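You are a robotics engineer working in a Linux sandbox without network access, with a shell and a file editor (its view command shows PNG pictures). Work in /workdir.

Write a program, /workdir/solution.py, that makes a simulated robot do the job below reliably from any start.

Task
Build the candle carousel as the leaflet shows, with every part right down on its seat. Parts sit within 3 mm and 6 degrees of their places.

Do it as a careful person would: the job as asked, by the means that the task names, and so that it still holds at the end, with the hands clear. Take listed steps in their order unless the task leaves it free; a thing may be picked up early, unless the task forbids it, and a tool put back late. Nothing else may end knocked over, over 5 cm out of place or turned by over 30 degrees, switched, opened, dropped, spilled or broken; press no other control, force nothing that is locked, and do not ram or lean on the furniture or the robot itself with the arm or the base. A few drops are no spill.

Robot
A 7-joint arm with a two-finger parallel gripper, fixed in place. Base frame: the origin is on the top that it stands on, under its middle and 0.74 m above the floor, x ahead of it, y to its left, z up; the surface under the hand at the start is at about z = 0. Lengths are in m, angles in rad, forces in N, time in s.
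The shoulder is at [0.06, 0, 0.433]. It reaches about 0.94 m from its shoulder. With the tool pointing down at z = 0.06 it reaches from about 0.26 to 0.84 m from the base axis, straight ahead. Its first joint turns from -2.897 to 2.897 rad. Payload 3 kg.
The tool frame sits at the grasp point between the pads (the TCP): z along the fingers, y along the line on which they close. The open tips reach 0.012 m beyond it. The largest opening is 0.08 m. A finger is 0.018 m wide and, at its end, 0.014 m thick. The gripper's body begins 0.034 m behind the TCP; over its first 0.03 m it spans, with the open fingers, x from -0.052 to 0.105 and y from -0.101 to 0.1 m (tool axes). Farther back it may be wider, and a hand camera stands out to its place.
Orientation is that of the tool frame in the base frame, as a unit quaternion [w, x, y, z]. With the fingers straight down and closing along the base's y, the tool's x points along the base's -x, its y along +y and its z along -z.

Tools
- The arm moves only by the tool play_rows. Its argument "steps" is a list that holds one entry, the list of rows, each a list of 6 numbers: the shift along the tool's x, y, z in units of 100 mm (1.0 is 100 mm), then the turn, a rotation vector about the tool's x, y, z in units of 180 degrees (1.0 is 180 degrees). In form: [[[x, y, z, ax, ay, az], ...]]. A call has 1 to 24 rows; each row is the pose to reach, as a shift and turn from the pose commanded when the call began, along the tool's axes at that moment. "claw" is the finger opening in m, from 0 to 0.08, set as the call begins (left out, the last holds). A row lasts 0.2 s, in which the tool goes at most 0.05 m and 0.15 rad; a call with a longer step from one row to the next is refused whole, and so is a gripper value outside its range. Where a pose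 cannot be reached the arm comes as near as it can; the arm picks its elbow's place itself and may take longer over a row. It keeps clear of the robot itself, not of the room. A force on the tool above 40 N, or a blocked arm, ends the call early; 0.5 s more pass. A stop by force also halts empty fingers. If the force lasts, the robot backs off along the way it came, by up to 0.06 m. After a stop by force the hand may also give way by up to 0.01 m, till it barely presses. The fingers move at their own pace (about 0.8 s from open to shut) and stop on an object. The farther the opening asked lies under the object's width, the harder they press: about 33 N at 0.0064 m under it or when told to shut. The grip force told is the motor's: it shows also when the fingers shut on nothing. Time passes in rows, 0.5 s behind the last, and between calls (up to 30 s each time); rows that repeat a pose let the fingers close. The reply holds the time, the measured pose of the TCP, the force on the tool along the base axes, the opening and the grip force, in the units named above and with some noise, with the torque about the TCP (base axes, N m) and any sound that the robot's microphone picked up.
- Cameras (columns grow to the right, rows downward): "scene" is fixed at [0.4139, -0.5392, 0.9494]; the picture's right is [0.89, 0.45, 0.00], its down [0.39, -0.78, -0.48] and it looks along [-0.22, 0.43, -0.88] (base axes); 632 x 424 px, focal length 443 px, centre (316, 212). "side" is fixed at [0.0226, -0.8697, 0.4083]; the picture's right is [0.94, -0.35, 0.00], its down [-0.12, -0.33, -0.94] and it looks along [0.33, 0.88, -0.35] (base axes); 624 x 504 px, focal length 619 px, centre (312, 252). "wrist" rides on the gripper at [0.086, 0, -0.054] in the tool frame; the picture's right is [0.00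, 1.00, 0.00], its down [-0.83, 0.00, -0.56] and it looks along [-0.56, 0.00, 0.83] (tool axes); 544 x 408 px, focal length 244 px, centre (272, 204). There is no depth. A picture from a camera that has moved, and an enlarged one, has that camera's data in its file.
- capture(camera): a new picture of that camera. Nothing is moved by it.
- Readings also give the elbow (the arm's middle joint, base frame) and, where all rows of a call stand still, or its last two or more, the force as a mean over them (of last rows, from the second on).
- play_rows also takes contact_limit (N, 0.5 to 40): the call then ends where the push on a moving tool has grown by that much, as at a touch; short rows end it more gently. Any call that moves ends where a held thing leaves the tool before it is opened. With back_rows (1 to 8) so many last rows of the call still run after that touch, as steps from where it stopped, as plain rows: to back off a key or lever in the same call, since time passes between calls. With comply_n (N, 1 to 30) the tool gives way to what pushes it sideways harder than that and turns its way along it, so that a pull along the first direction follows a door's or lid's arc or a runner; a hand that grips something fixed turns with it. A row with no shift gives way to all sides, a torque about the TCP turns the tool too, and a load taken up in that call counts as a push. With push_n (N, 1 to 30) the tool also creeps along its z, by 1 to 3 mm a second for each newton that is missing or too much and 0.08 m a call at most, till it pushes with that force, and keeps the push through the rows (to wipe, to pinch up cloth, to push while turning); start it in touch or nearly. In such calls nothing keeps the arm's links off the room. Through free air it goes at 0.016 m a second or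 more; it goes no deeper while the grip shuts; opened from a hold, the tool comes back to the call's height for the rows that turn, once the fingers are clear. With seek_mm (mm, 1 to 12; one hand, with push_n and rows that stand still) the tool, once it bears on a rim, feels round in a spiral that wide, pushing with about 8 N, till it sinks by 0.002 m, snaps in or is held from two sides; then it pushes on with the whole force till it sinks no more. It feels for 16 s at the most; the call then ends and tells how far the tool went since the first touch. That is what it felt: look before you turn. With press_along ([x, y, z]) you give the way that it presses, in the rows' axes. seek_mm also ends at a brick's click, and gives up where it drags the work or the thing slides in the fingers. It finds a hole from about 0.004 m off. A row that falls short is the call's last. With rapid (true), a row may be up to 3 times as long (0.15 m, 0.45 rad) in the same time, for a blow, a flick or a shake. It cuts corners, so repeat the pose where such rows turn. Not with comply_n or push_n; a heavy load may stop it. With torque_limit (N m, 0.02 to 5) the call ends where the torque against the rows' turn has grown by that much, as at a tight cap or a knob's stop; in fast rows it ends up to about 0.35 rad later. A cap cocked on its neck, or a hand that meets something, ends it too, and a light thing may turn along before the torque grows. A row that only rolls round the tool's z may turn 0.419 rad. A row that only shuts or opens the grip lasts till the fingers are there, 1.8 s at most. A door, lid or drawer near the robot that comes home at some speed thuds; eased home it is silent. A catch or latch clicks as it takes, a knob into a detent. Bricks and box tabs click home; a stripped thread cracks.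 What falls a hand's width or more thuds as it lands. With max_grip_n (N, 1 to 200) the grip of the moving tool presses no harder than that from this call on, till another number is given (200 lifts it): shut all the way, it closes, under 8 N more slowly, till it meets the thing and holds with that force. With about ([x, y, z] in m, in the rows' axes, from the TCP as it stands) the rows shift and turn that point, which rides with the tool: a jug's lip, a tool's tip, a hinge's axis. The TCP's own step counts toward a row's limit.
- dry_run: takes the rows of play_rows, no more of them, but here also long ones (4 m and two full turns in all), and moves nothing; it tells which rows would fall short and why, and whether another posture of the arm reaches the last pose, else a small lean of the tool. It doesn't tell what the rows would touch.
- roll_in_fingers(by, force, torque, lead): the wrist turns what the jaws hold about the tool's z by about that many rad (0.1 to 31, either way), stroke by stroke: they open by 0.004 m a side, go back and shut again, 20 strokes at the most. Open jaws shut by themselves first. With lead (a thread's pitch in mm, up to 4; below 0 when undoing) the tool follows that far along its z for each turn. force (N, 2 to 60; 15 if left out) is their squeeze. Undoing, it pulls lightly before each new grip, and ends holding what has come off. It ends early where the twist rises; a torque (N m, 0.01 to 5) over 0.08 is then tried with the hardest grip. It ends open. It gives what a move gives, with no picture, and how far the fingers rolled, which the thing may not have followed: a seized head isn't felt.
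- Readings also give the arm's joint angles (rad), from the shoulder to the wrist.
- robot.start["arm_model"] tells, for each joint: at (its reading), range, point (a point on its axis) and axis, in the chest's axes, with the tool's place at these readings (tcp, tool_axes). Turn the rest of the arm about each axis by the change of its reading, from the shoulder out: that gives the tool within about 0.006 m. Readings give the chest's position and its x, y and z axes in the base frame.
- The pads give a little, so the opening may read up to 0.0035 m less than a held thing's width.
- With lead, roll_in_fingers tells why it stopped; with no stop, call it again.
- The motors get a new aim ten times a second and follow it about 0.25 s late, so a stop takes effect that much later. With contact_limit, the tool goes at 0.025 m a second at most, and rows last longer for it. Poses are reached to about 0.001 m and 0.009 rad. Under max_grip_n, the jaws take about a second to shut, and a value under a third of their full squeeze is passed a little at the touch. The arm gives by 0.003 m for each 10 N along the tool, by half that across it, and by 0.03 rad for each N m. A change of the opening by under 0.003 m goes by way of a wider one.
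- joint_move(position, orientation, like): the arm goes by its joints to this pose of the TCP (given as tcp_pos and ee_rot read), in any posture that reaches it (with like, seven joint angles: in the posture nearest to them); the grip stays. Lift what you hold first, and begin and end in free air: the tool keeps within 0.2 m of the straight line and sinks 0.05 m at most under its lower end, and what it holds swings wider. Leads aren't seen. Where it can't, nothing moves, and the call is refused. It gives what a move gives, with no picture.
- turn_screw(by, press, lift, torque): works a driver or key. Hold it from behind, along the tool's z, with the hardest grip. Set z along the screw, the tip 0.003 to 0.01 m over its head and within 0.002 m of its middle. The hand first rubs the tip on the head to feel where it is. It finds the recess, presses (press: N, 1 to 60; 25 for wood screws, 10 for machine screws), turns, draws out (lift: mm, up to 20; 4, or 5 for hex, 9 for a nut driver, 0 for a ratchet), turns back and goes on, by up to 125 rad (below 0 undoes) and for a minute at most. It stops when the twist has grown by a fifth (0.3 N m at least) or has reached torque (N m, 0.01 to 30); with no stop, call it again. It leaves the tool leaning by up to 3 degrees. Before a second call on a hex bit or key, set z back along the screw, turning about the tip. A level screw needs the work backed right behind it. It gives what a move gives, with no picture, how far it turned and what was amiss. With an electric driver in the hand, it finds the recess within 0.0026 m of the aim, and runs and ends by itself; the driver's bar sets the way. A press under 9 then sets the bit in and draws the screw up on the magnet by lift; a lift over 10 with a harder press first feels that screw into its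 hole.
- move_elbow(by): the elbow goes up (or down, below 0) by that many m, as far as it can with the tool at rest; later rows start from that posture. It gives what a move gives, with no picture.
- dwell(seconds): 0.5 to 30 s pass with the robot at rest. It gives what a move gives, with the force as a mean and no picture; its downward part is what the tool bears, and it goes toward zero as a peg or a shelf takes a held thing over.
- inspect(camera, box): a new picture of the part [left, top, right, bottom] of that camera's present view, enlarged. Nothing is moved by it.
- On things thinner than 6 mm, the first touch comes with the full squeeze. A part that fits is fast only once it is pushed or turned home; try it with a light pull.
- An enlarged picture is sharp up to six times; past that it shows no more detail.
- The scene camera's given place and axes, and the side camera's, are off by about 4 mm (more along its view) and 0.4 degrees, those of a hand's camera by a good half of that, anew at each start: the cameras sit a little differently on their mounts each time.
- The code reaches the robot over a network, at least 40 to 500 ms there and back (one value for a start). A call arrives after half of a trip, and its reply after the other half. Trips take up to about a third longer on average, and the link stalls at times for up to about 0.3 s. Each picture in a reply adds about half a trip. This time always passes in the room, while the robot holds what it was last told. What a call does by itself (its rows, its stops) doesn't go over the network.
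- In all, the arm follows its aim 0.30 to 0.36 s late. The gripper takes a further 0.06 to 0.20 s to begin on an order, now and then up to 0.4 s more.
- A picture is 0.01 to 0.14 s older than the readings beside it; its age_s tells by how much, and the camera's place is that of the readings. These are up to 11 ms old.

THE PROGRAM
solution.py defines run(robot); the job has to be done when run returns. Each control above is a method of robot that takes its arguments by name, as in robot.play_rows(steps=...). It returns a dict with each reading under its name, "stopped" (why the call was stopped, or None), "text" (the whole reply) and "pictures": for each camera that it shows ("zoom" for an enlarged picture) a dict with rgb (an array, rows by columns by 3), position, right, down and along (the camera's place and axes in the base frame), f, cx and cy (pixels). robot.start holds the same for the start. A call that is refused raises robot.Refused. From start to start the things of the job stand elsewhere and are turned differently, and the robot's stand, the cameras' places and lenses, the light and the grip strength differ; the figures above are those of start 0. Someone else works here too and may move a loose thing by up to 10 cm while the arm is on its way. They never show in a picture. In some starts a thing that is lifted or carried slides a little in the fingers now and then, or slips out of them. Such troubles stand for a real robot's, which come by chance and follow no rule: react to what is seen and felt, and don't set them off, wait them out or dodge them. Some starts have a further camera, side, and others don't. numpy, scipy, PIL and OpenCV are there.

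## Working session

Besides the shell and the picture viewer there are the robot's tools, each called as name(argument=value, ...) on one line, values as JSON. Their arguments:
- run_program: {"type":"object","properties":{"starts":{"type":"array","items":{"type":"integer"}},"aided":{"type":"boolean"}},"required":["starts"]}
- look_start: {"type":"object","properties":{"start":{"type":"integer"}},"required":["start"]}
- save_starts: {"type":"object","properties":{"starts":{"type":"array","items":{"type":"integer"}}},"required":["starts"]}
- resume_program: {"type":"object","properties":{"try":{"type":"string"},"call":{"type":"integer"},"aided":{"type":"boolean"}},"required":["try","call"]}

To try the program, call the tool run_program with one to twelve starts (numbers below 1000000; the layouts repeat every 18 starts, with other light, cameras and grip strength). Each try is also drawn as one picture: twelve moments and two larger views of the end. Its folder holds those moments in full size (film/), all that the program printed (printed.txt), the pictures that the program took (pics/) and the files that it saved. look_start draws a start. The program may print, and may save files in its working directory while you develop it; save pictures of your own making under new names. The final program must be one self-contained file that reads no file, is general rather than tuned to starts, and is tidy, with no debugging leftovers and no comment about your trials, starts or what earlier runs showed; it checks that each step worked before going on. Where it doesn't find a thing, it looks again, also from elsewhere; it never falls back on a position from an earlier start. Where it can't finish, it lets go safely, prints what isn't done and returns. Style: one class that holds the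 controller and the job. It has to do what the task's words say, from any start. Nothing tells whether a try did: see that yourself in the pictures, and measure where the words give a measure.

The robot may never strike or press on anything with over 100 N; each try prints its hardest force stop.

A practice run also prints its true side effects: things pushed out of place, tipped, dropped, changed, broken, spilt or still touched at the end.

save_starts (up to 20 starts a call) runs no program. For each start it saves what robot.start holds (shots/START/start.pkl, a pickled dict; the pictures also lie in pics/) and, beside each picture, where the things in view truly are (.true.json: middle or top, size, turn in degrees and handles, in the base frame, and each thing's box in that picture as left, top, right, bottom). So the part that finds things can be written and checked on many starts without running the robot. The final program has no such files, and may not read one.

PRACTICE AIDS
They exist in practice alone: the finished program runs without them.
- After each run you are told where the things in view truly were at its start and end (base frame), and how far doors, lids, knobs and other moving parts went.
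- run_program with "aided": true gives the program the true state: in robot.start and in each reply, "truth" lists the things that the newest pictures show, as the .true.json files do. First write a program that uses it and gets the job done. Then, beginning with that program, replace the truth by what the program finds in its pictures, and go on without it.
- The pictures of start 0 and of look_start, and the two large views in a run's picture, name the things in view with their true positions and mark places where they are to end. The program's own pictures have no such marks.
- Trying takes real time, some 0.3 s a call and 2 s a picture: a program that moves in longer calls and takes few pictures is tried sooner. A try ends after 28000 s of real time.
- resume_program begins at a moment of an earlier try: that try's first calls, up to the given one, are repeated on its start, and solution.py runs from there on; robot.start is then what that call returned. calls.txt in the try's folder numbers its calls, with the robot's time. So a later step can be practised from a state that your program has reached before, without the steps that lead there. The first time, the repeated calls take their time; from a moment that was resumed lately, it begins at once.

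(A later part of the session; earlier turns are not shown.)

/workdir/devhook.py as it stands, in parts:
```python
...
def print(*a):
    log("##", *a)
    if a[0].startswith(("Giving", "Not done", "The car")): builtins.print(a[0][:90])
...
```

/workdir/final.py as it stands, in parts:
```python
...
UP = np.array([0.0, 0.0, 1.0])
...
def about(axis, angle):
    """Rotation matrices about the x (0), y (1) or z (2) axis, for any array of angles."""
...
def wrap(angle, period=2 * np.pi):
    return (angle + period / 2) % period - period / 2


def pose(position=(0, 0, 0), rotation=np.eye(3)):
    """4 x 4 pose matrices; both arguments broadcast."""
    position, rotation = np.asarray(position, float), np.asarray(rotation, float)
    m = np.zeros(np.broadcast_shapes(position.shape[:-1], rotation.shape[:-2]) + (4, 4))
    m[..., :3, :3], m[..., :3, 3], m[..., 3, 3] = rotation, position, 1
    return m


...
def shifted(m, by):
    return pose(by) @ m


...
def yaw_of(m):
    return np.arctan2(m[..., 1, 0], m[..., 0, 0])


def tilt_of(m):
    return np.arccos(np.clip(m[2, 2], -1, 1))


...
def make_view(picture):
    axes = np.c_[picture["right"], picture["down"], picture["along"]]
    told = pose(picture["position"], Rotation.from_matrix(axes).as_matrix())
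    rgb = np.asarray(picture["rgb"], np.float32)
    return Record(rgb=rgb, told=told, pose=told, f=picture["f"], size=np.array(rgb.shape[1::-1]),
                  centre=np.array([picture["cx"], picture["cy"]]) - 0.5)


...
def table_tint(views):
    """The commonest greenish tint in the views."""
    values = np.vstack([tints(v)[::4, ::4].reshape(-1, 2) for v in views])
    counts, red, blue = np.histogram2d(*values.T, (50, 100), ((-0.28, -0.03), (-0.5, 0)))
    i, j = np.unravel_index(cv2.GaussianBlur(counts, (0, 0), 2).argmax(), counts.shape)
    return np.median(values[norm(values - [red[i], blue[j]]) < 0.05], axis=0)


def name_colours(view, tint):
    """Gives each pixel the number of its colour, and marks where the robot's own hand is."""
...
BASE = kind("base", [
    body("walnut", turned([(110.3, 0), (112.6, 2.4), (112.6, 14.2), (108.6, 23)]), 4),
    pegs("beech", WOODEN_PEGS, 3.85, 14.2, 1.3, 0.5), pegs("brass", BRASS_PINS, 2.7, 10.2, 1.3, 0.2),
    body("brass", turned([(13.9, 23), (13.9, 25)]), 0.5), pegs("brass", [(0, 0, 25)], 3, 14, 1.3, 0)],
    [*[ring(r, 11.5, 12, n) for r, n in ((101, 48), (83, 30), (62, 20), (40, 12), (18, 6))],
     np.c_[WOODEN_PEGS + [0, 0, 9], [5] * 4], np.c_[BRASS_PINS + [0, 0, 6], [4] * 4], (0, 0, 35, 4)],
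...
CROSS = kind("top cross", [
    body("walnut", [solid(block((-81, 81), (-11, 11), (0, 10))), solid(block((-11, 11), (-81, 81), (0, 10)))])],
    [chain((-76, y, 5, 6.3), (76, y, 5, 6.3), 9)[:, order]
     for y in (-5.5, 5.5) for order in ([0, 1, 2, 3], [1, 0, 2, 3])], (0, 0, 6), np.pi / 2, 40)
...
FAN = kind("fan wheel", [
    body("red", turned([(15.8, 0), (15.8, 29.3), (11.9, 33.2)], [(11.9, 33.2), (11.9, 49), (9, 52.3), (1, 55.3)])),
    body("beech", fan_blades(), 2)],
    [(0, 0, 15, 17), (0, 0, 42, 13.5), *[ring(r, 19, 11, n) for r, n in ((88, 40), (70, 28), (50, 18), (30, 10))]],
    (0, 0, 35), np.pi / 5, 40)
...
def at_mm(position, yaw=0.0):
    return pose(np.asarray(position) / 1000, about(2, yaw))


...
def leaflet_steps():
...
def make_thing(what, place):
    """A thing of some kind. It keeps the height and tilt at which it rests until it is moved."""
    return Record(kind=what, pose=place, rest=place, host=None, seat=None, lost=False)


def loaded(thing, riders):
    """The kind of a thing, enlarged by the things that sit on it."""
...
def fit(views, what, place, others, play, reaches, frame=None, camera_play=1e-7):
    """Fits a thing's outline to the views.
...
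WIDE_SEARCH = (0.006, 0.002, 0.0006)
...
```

View /workdir/runs/023_start101/film.png

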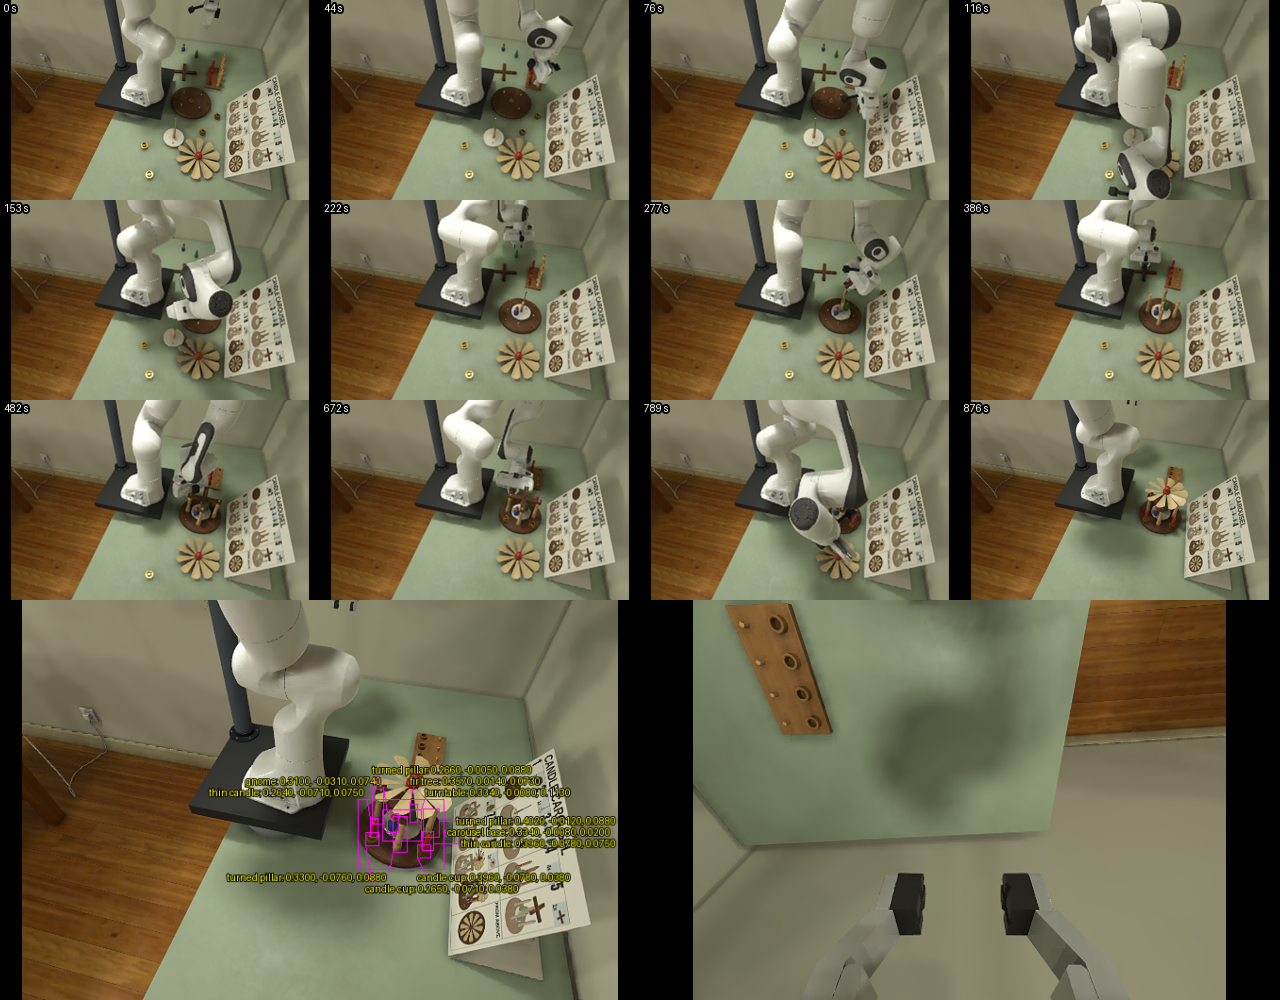

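```bash
cd /workdir && cat runs/023_start101/pics/631_wrist.json; echo; sed -n 1,30p src/d_cam.py; grep -n "def fit" -A62 src/i_fit.py; grep -n "def leaflet_steps" -B22 -A16 src/h_grips.py; grep -n "def make_thing" -A6 src/*.py
```

```text
{"position": [0.3388, 0.0053, 0.3695], "right": [-0.9125, 0.4089, -0.0011], "down": [0.4069, 0.908, 0.1004], "along": [0.042, 0.0911, -0.995], "f": 243.7, "cx": 272.0, "cy": 204.0, "age_s": 0.026}


# ---------------------------------------------------------------- pictures

def make_view(picture):
    axes = np.c_[picture["right"], picture["down"], picture["along"]]
    told = pose(picture["position"], Rotation.from_matrix(axes).as_matrix())
    rgb = np.asarray(picture["rgb"], np.float32)
    return Record(rgb=rgb, told=told, pose=told, f=picture["f"], size=np.array(rgb.shape[1::-1]),
                  centre=np.array([picture["cx"], picture["cy"]]) - 0.5)


def project(view, points):
    """Pixels and depths of points."""
    local = (points - view.pose[:3, 3]) @ view.pose[:3, :3]
    depth = local[..., 2]
    return view.centre + view.f * local[..., :2] / np.maximum(depth, 1e-3)[..., None], depth


def rays(view, pixels):
    """Directions through pixels, each one unit of depth long."""
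    flat = (pixels - view.centre) / view.f
    return flat @ view.pose[:3, :2].T + view.pose[:3, 2]


def in_frame(view, pixels, border=0):
    return ((pixels >= border) & (pixels <= view.size - 1 - border)).all(-1)


def sample(image, pixels):
127:def fit(views, what, place, others, play, reaches, frame=None, camera_play=1e-7):
128-    """Fits a thing's outline to the views.
129-
130-    play tells how far the thing is expected to be shifted and turned, along the axes of the frame
131-    (by default the room's, at the thing's middle). With camera_play, the camera's seat on the hand
132-    is corrected too. The result holds the pose, the share of the visible outline that was found,
133-    the number of visible outline points, and the camera's correction.
134-    """
135-    frame = pose(middle_of(what, place)) if frame is None else frame
136-    local, seats = np.linalg.inv(frame) @ place, [v.pose for v in views]
137-    stiffness = np.diag(np.r_[play, np.broadcast_to(camera_play, 6)] ** -2.0)
138-    state, traces = np.zeros(12), []
139-    for reach in reaches:
140-        traces = trace(views, what, place, others, reach)
141-        for sharpness in (1.5, 3, 5, 6, 6):
142-            normal, pull = stiffness.copy(), -stiffness @ state
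143-            for t in traces:
144-                miss, slopes = misfit(t, place, (frame @ twist(state[:6]), t.view.pose))
145-                slopes[:, 6:] *= -1
146-                weight = t.trust * min(1, 16 / len(miss)) / t.noise ** 2
147-                weight = weight / (1 + (miss / max(t.span / sharpness, t.noise)) ** 2) ** 2
148-                normal += slopes.T @ (slopes * weight[:, None])
149-                pull += slopes.T @ (miss * weight)
150-            state += np.linalg.solve(normal, pull)
151-            place = frame @ twist(state[:6]) @ local
152-            for view, seat in zip(views, seats):
153-                view.pose = seat @ twist(state[6:])
154-    hits = np.concatenate([[]] + [(t.trust > 0.1) & (abs(misfit(t, place, [frame])[0]) < 2.5 * t.noise)
155-                                  for t in traces])
156-    return Record(pose=place, found=hits.sum() / max(len(hits), 1), visible=len(hits), camera=twist(state[6:]))
83-
84-
85-def at_mm(position, yaw=0.0):
86-    return pose(np.asarray(position) / 1000, about(2, yaw))
87-
88-
89-def seats(what, host, positions, *depths, yaw=0.0):
90-    """Where parts of a kind sit on their host, and the heights (mm) over that at which they engage."""
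91-    return [Record(kind=what, host=host, local=at_mm(p, yaw), turns=symmetries(what), depths=np.array(depths) / 1000)
92-            for p in positions]
93-
94-
95-def table_seat(what, position, tilts):
96-    """A seat on the table at which a part may rest at any of the tilts."""
97-    turns = []
98-    for tilt in tilts:
99-        rest = pose(rotation=about(1, tilt))
100-        rest[2, 3] = -apply(rest, what.hull.corners)[:, 2].min()
101-        turns += [spins(16) @ rest @ flip for flip in spins(2 if tilt else 1)]
102-    return Record(kind=what, host=None, local=pose(position), turns=np.concatenate(turns), depths=np.array([0.004]))
103-
104-
105:def leaflet_steps():
106-    return [seats(TURNTABLE, BASE, [(0, 0, 25)], 14),
107-            seats(GNOME, TURNTABLE, FIGURE_PEGS[:1], 10) + seats(TREE, TURNTABLE, FIGURE_PEGS[1:], 10),
108-            seats(PILLAR, BASE, WOODEN_PEGS, 14),
109-            seats(CROSS, BASE, [(0, 0, 138)], 62, 14, yaw=np.pi / 4),
110-            seats(CUP, BASE, BRASS_PINS, 10),
111-            seats(CANDLE, BASE, BRASS_PINS + [0, 0, 16], 14),
112-            seats(FAN, TURNTABLE, [(0, 0, 145)], 30)]
src/i_fit.py:5:def make_thing(what, place):
src/i_fit.py-6-    """A thing of some kind. It keeps the height and tilt at which it rests until it is moved."""
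src/i_fit.py-7-    return Record(kind=what, pose=place, rest=place, host=None, seat=None, lost=False)
src/i_fit.py-8-
src/i_fit.py-9-
src/i_fit.py-10-def loaded(thing, riders):
src/i_fit.py-11-    """The kind of a thing, enlarged by the things that sit on it."""
```

```bash
cd /workdir && cat > meas.py <<'E'
import sys, json, glob
from PIL import Image
from final import *
T={100:(.357,.180,-103),101:(.334,-.008,-48),102:(.355,.125,-112),103:(.242,.297,-89),104:(.335,-.014,-49),105:(.353,.076,-134),106:(.320,.225,-94),107:(.258,.393,-86),108:(.355,.073,-46),109:(.354,-.013,-135),110:(.344,.090,-131),111:(.360,.129,-126)}
def V(f):
    d=json.load(open(f[:-3]+'json')); d['rgb']=np.array(Image.open(f).convert('RGB')); v=make_view(d)
    m=pose([.086,0,-.054],Rotation.from_matrix(np.array([[0,1,0],[-.83,0,-.56],[-.56,0,.83]]).T).as_matrix())
    v.tool=v.told@np.linalg.inv(m); v.gap=0.035; return v
ims=[]
for s,(x,y,a) in T.items():
    fs=sorted(glob.glob(f'runs/023_start{s}/pics/*_wrist.png'))
    first=[V(f) for f in fs[1:10]]; tint=table_tint(first)
    views=[V(f) for f in fs[-4:]]
    for v in views: name_colours(v,tint)
    B=pose([x,y,0],about(2,np.radians(a))); st=leaflet_steps()
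    base=make_thing(BASE,B); th=[make_thing(k.kind,B@k.local) for step in st for k in step if k.host is BASE]
    fan=make_thing(FAN,B@at_mm((0,0,170))); cross=[t for t in th if t.kind is CROSS][0]
    low=[t for t in th if t.kind is not CROSS]
    r=fit(views,loaded(base,low),B,[fan,cross],np.array([3e-4,3e-4,1e-4,1e-3,1e-3,.005]),(0.006,)+WIDE_SEARCH,camera_play=np.repeat([0.003,0.006],3))
    out=f'{s} base {r.found:.2f}'
    play=np.array([.004,.004,.008,.06,.06,.2])
    best=max((fit(views,FAN,shifted(fan.pose@pose(rotation=about(2,k)),dz*UP),th,play,WIDE_SEARCH) for k in np.linspace(0,np.pi/5,9)[:-1] for dz in (0,.008)),key=lambda f:f.found)
    nominal=fan.pose; fan.pose=best.pose
    out+=f' | fan {best.found:.2f}/{best.visible} off mm {np.round((best.pose-nominal)[:3,3]*1e3,1)} tilt {np.degrees(tilt_of(best.pose)):.1f}'
    best=max((fit(views,CROSS,shifted(cross.pose,dz*UP),low+[fan],play,WIDE_SEARCH) for dz in (0,.005,.01,.014)),key=lambda f:f.found)
    out+=f' | cross {best.found:.2f}/{best.visible} off mm {np.round((best.pose-cross.pose)[:3,3]*1e3,1)} tilt {np.degrees(tilt_of(best.pose)):.1f}'
    print(out,flush=True)
    v=views[0]; ims.append(cv2.putText(v.rgb.astype(np.uint8).copy(),str(s),(100,30),0,1,(255,255,0),2)[:,72:472])
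Image.fromarray(np.vstack([np.hstack(ims[i:i+4]) for i in (0,4,8)])).save('v/a.png')
E
python meas.py
```

```text
100 base 0.31 | fan 0.57/3691 off mm [-1.1 -0.4  1.2] tilt 0.4 | cross 0.57/84 off mm [-0.7 -0.8 -1.8] tilt 0.1
101 base 0.51 | fan 0.56/3495 off mm [-3.   0.7  0.7] tilt 1.5 | cross 0.64/149 off mm [-3.2 -0.5 -0.9] tilt 2.3
102 base 0.26 | fan 0.51/3687 off mm [-0.2  0.7  1.5] tilt 2.0 | cross 0.60/100 off mm [ 0.6  0.3 -1.4] tilt 1.7
103 base 0.77 | fan 0.71/3548 off mm [ 0.4 -0.1  2.1] tilt 0.4 | cross 0.77/70 off mm [-0.5 -0.7  1. ] tilt 2.9
104 base 0.78 | fan 0.91/3489 off mm [-0.5  0.1  1.6] tilt 0.5 | cross 0.89/95 off mm [-1.   0.1  0.8] tilt 0.5
105 base 0.48 | fan 0.85/3484 off mm [-0.3  1.3  1.4] tilt 0.2 | cross 0.76/123 off mm [-0.9  0.9  1. ] tilt 1.1
106 base 0.80 | fan 0.83/3583 off mm [-0.2  0.7  1.3] tilt 0.3 | cross 0.70/86 off mm [-0.3  0.  -0.1] tilt 1.7
107 base 0.60 | fan 0.69/3712 off mm [-1.6 -0.   2.4] tilt 0.9 | cross 0.81/62 off mm [-1.4 -0.4  1.2] tilt 0.3
108 base 0.66 | fan 0.89/3469 off mm [-0.3  0.7  1.8] tilt 0.1 | cross 0.94/82 off mm [-1.  -0.1  1. ] tilt 1.5
109 base 0.54 | fan 0.90/3474 off mm [0.6 0.4 0.9] tilt 0.3 | cross 0.93/115 off mm [0.5 0.3 0.3] tilt 1.1
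110 base 0.50 | fan 0.91/3465 off mm [-1.2  0.3  1.9] tilt 0.5 | cross 0.79/92 off mm [-2.  -0.3 -0.6] tilt 1.3
111 base 0.33 | fan 0.73/3651 off mm [-0.4 -1.3  0.9] tilt 0.5 | cross 0.81/58 off mm [-3.3 -1.9 -1.2] tilt 3.5
```

View /workdir/v/a.png

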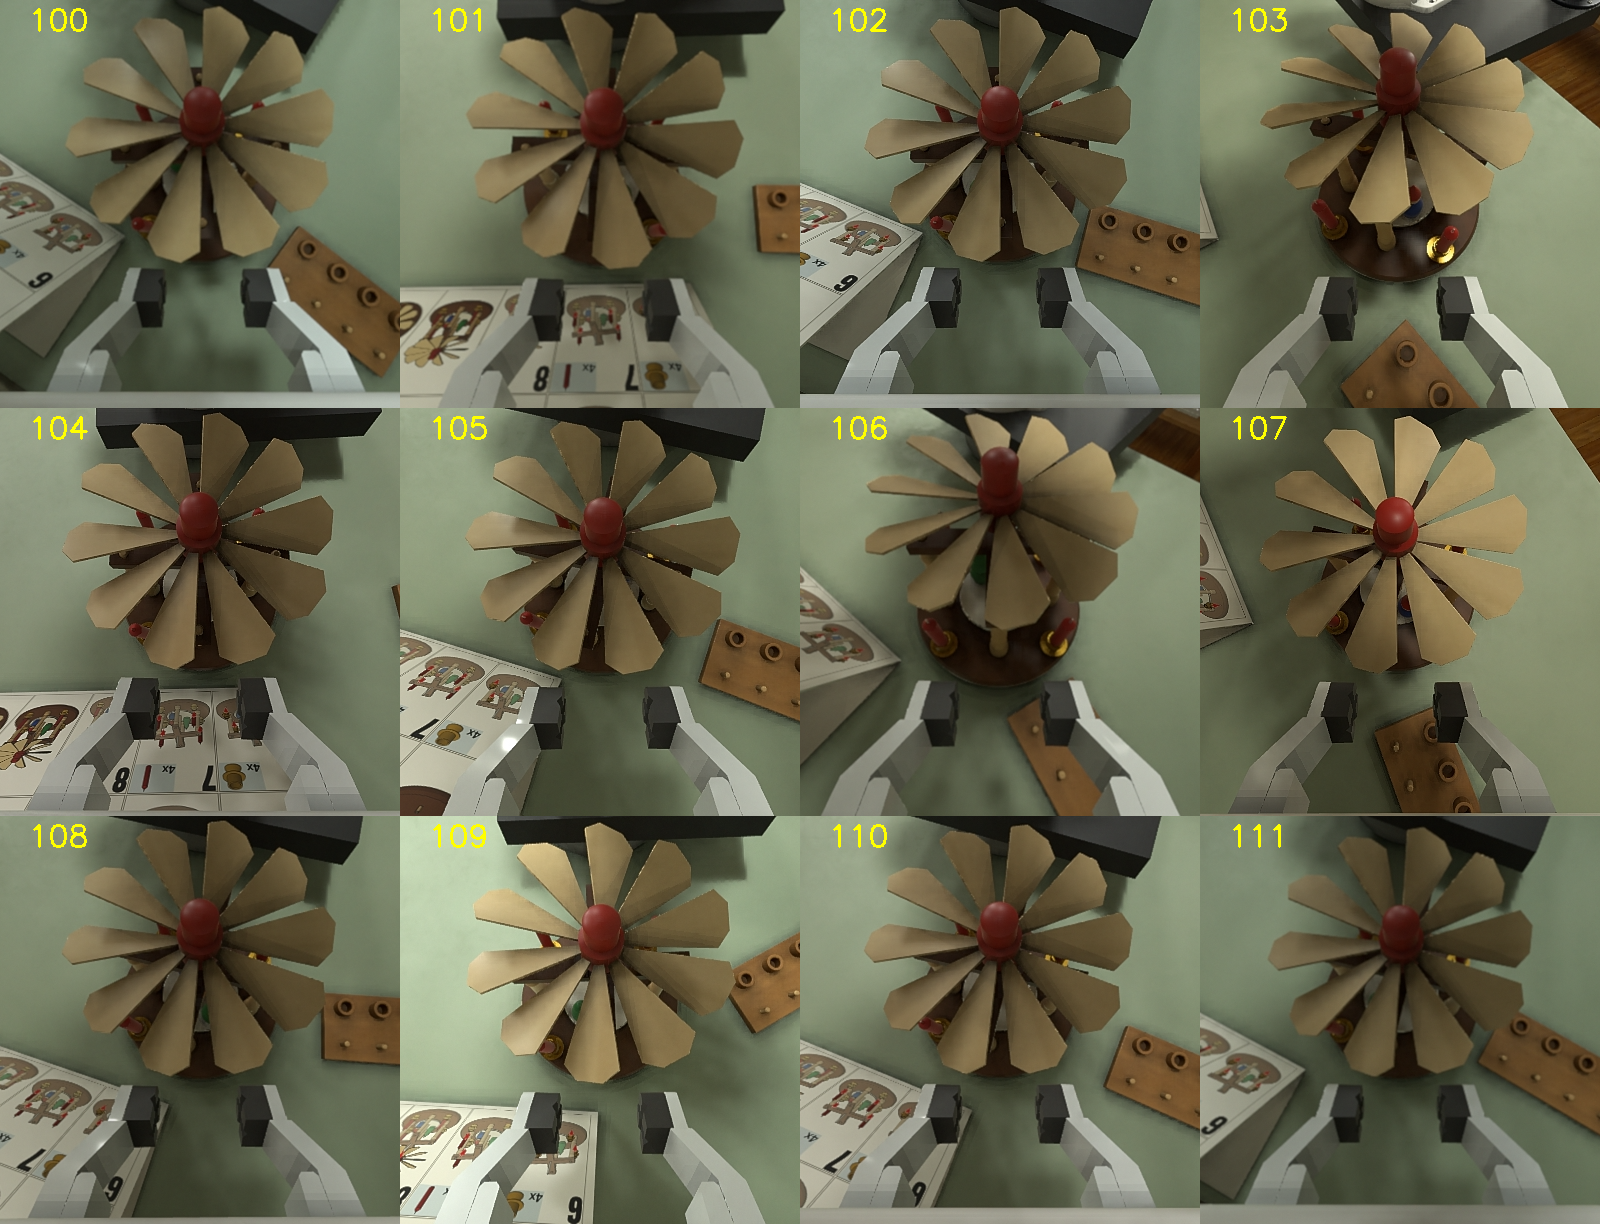

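```bash
cd /workdir && cat > meas.py <<'E'
import sys, json, glob, re
from PIL import Image
from final import *
T={100:(.357,.180,-103),101:(.334,-.008,-48),102:(.355,.125,-112),103:(.242,.297,-89),104:(.335,-.014,-49),105:(.353,.076,-134),106:(.320,.225,-94),107:(.258,.393,-86),108:(.355,.073,-46),109:(.354,-.013,-135),110:(.344,.090,-131),111:(.360,.129,-126)}
S={100:(.317,.181,-94),101:(.275,.07,-90),102:(.254,.084,-86),103:(.242,.281,-87),104:(.256,.084,-93),105:(.253,.077,-90),106:(.282,.186,-85),107:(.259,.393,-94),108:(.275,.07,-90),109:(.254,-.014,-93),110:(.264,.09,-92),111:(.239,.09,-88)}
def V(f,gap):
    d=json.load(open(f[:-3]+'json')); d['rgb']=np.array(Image.open(f).convert('RGB')); v=make_view(d)
    m=pose([.086,0,-.054],Rotation.from_matrix(np.array([[0,1,0],[-.83,0,-.56],[-.56,0,.83]]).T).as_matrix())
    v.tool=v.told@np.linalg.inv(m); v.gap=gap; return v
ims=[]
for s,(x,y,a) in T.items():
    allf=sorted(glob.glob(f'runs/023_start{s}/pics/*_wrist.png')+glob.glob(f'runs/023_start{s}/pics/*_zoom.png'))
    code=''.join('w' if 'wrist' in f else 'z' for f in allf)
    runs=[m.span() for m in re.finditer('w{4,}',code)]
    first=[V(f,.08) for f in allf[1:runs[0][1]-1]]; tint=table_tint(first)
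    views=[V(f,.035) for f in allf[-4:]]
    for v in views+first: name_colours(v,tint)
    B0=pose([*S[s][:2],0],about(2,np.radians(S[s][2])))
    r=fit(first,BASE,B0,[],np.array([1e-3,1e-3,1e-4,1e-3,1e-3,.01]),(0.006,)+WIDE_SEARCH,camera_play=np.repeat([0.003,0.006],3))
    for v in views: v.pose=v.told@r.camera
    B=pose([x,y,0],about(2,np.radians(a))); st=leaflet_steps()
    th=[make_thing(k.kind,B@k.local) for step in st for k in step if k.host is BASE]
    fan=make_thing(FAN,B@at_mm((0,0,170))); cross=[t for t in th if t.kind is CROSS][0]
    low=[t for t in th if t.kind is not CROSS]
    out=f'{s} cal {r.found:.2f}'
    play=np.array([.004,.004,.008,.06,.06,.2])
    best=max((fit(views,FAN,shifted(fan.pose@pose(rotation=about(2,k)),dz*UP),th,play,WIDE_SEARCH) for k in np.linspace(0,np.pi/5,9)[:-1] for dz in (0,.008)),key=lambda f:f.found)
    nominal=fan.pose; fan.pose=best.pose
    out+=f' | fan {best.found:.2f}/{best.visible} off mm {np.round((best.pose-nominal)[:3,3]*1e3,1)} tilt {np.degrees(tilt_of(best.pose)):.1f}'
    best=max((fit(views,CROSS,shifted(cross.pose,dz*UP),low+[fan],play,WIDE_SEARCH) for dz in (0,.005,.01,.014)),key=lambda f:f.found)
    out+=f' | cross {best.found:.2f}/{best.visible} off mm {np.round((best.pose-cross.pose)[:3,3]*1e3,1)} tilt {np.degrees(tilt_of(best.pose)):.1f}'
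    print(out,flush=True)
E
python meas.py; cmp solution.py runs/023_start100/solution.py && echo same; grep -n "^class " solution.py; grep -n "#" solution.py | cut -c1-140; grep -n "print(" solution.py; python -m pyflakes solution.py 2>&1 | head
```

```text
100 cal 0.94 | fan 0.94/3688 off mm [-0.8 -0.2  1.5] tilt 0.0 | cross 0.76/88 off mm [-0.3 -0.6 -0.2] tilt 1.3
101 cal 0.91 | fan 0.94/3485 off mm [-1.2 -0.1  1.4] tilt 0.4 | cross 0.90/145 off mm [-1.2 -0.1  0.9] tilt 1.3
102 cal 0.89 | fan 0.95/3676 off mm [0.7 0.7 0.8] tilt 0.1 | cross 0.92/101 off mm [0.8 0.8 0.1] tilt 0.5
103 cal 0.94 | fan 0.96/3562 off mm [ 0.4 -0.2  1.4] tilt 0.2 | cross 0.90/67 off mm [-0.7 -1.2  0.1] tilt 2.3
104 cal 0.90 | fan 0.94/3485 off mm [-0.2  0.2  1.2] tilt 0.4 | cross 0.84/95 off mm [-1.   0.1  0.8] tilt 0.3
105 cal 0.91 | fan 0.96/3483 off mm [-0.   0.9  1.4] tilt 0.3 | cross 0.86/126 off mm [-0.7  0.5  0.6] tilt 0.5
106 cal 0.94 | fan 0.96/3587 off mm [-0.2  0.5  1. ] tilt 0.1 | cross 0.79/87 off mm [-0.3  0.4 -0.2] tilt 1.2
107 cal 0.92 | fan 0.95/3720 off mm [-1.6 -0.3  1.5] tilt 0.3 | cross 0.91/65 off mm [-1.5 -1.1  0.2] tilt 0.3
108 cal 0.90 | fan 0.92/3474 off mm [-0.2  0.6  0.8] tilt 0.2 | cross 0.90/79 off mm [-1.2  0.  -0.5] tilt 1.2
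109 cal 0.92 | fan 0.94/3471 off mm [0.5 0.4 1.1] tilt 0.1 | cross 0.95/114 off mm [0.5 0.4 0.5] tilt 0.5
110 cal 0.90 | fan 0.95/3471 off mm [-0.8  0.1  1.4] tilt 0.2 | cross 0.81/95 off mm [-1.  -0.5  1. ] tilt 0.4
111 cal 0.89 | fan 0.95/3647 off mm [-0.  -0.7  1.2] tilt 0.2 | cross 0.78/60 off mm [-2.9 -1.7 -0.7] tilt 2.2
same
1244:class CarouselBuilder:
11:# ---------------------------------------------------------------- the arm
178:# ---------------------------------------------------------------- shapes (drawn in mm)
214:# ---------------------------------------------------------------- the robot's bulk
257:# The fingers may come this much nearer to things than the rest of the hand.
306:# ---------------------------------------------------------------- pictures
378:# Logarithms of red and of blue over green, less those of the table top.
462:# ---------------------------------------------------------------- the kit (drawn in mm)
594:# ---------------------------------------------------------------- finding things by colour
716:# ---------------------------------------------------------------- planning moves
717:# A scene holds the spheres to keep clear of, the table's extent, the finger gap and the
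718:# spheres of the load (in the tool frame).
949:# ---------------------------------------------------------------- grips and seats
982:TURNTABLE.grip_costs += 0.8 * (TURNTABLE.grips[:, 2, 2] > -0.55)  # in flat grips the fingers hide its rim
1061:# ---------------------------------------------------------------- fitting outlines
1217:# ---------------------------------------------------------------- the job
1219:# How far a thing may be expected to be shifted and turned from where it is thought to be.
1260:    # ------------------------------------------------------------ moving
1335:    # ------------------------------------------------------------ keeping track
1372:    # ------------------------------------------------------------ looking
1582:    # ------------------------------------------------------------ picking and placing
1738:    # ------------------------------------------------------------ siting the base
1835:    # ------------------------------------------------------------ building
1892:                print(f"Trying again: {mishap}.")
1939:            print(f"Giving up: {reason}.")
1943:        print(f"Not done: {missing}." if missing else "The carousel is built.")
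python3.13: No module named pyflakes
```

```bash
cd /workdir && python - <<'E'
src=open('meas.py').read().split("ims=[]")[0]; exec(src)
for s in (111,107,101,100):
    x,y,a=T[s]
    allf=sorted(glob.glob(f'runs/023_start{s}/pics/*_wrist.png')+glob.glob(f'runs/023_start{s}/pics/*_zoom.png'))
    code=''.join('w' if 'wrist' in f else 'z' for f in allf)
    runs=[m.span() for m in re.finditer('w{4,}',code)]
    first=[V(f,.08) for f in allf[1:runs[0][1]-1]]; tint=table_tint(first)
    k=[r for r in runs[:-1] if r[1]-r[0]==5][-1][0] if s!=101 else [r for r in runs[:-1] if r[1]-r[0]==5][-2][0]
    views=[V(f,.024) for f in allf[k:k+4]]
    for v in views+first: name_colours(v,tint)
    r=fit(first,BASE,pose([*S[s][:2],0],about(2,np.radians(S[s][2]))),[],np.array([1e-3,1e-3,1e-4,1e-3,1e-3,.01]),(0.006,)+WIDE_SEARCH,camera_play=np.repeat([0.003,0.006],3))
    for v in views: v.pose=v.told@r.camera
    B=pose([x,y,0],about(2,np.radians(a)))
    th=[make_thing(q.kind,B@q.local) for step in leaflet_steps() for q in step if q.host is BASE]
    cross=[t for t in th if t.kind is CROSS][0]; low=[t for t in th if t.kind is not CROSS]
    best=max((fit(views,CROSS,shifted(cross.pose,dz*UP),low,np.array([.004,.004,.008,.06,.06,.2]),WIDE_SEARCH) for dz in (0,.005,.01,.014)),key=lambda f:f.found)
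    print(s,allf[k][-13:],f'cross {best.found:.2f}/{best.visible} off mm {np.round((best.pose-cross.pose)[:3,3]*1e3,1)} tilt {np.degrees(tilt_of(best.pose)):.1f} yaw {np.degrees(wrap(yaw_of(best.pose)-yaw_of(cross.pose))):.1f}')
E
cat runs/023_start*/printed.txt | sort | uniq -c; grep -l slipped runs/023_start*/printed.txt; cmp solution.py final.py && cmp solution.py runs/023_start111/solution.py && echo "solution.py is the tested file"
```

```text
111 555_wrist.png cross 0.93/641 off mm [ 0.4 -0.5  0.3] tilt 0.2 yaw -0.1
107 509_wrist.png cross 0.96/637 off mm [-1.4 -0.8  0.9] tilt 0.2 yaw -0.1
101 560_wrist.png cross 0.93/628 off mm [-1.5 -0.7  1.7] tilt 0.8 yaw -0.2
100 503_wrist.png cross 0.97/643 off mm [-0.4 -0.6  0.3] tilt 0.2 yaw 0.0
     12 The carousel is built.
      3 Trying again: the candle cup has slipped out of the fingers.
      1 Trying again: the candle cup is not seen at its place.
      2 Trying again: the fan wheel has slipped out of the fingers.
      1 Trying again: the gnome has slipped out of the fingers.
      1 Trying again: the gnome is otherwise than the move was planned for.
      2 Trying again: the pillar is otherwise than the move was planned for.
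      1 Trying again: the turntable is not seen at its place.
      1 Trying again: the turntable is otherwise than the move was planned for.
runs/023_start101/printed.txt
runs/023_start103/printed.txt
runs/023_start104/printed.txt
runs/023_start111/printed.txt
solution.py is the tested file
```

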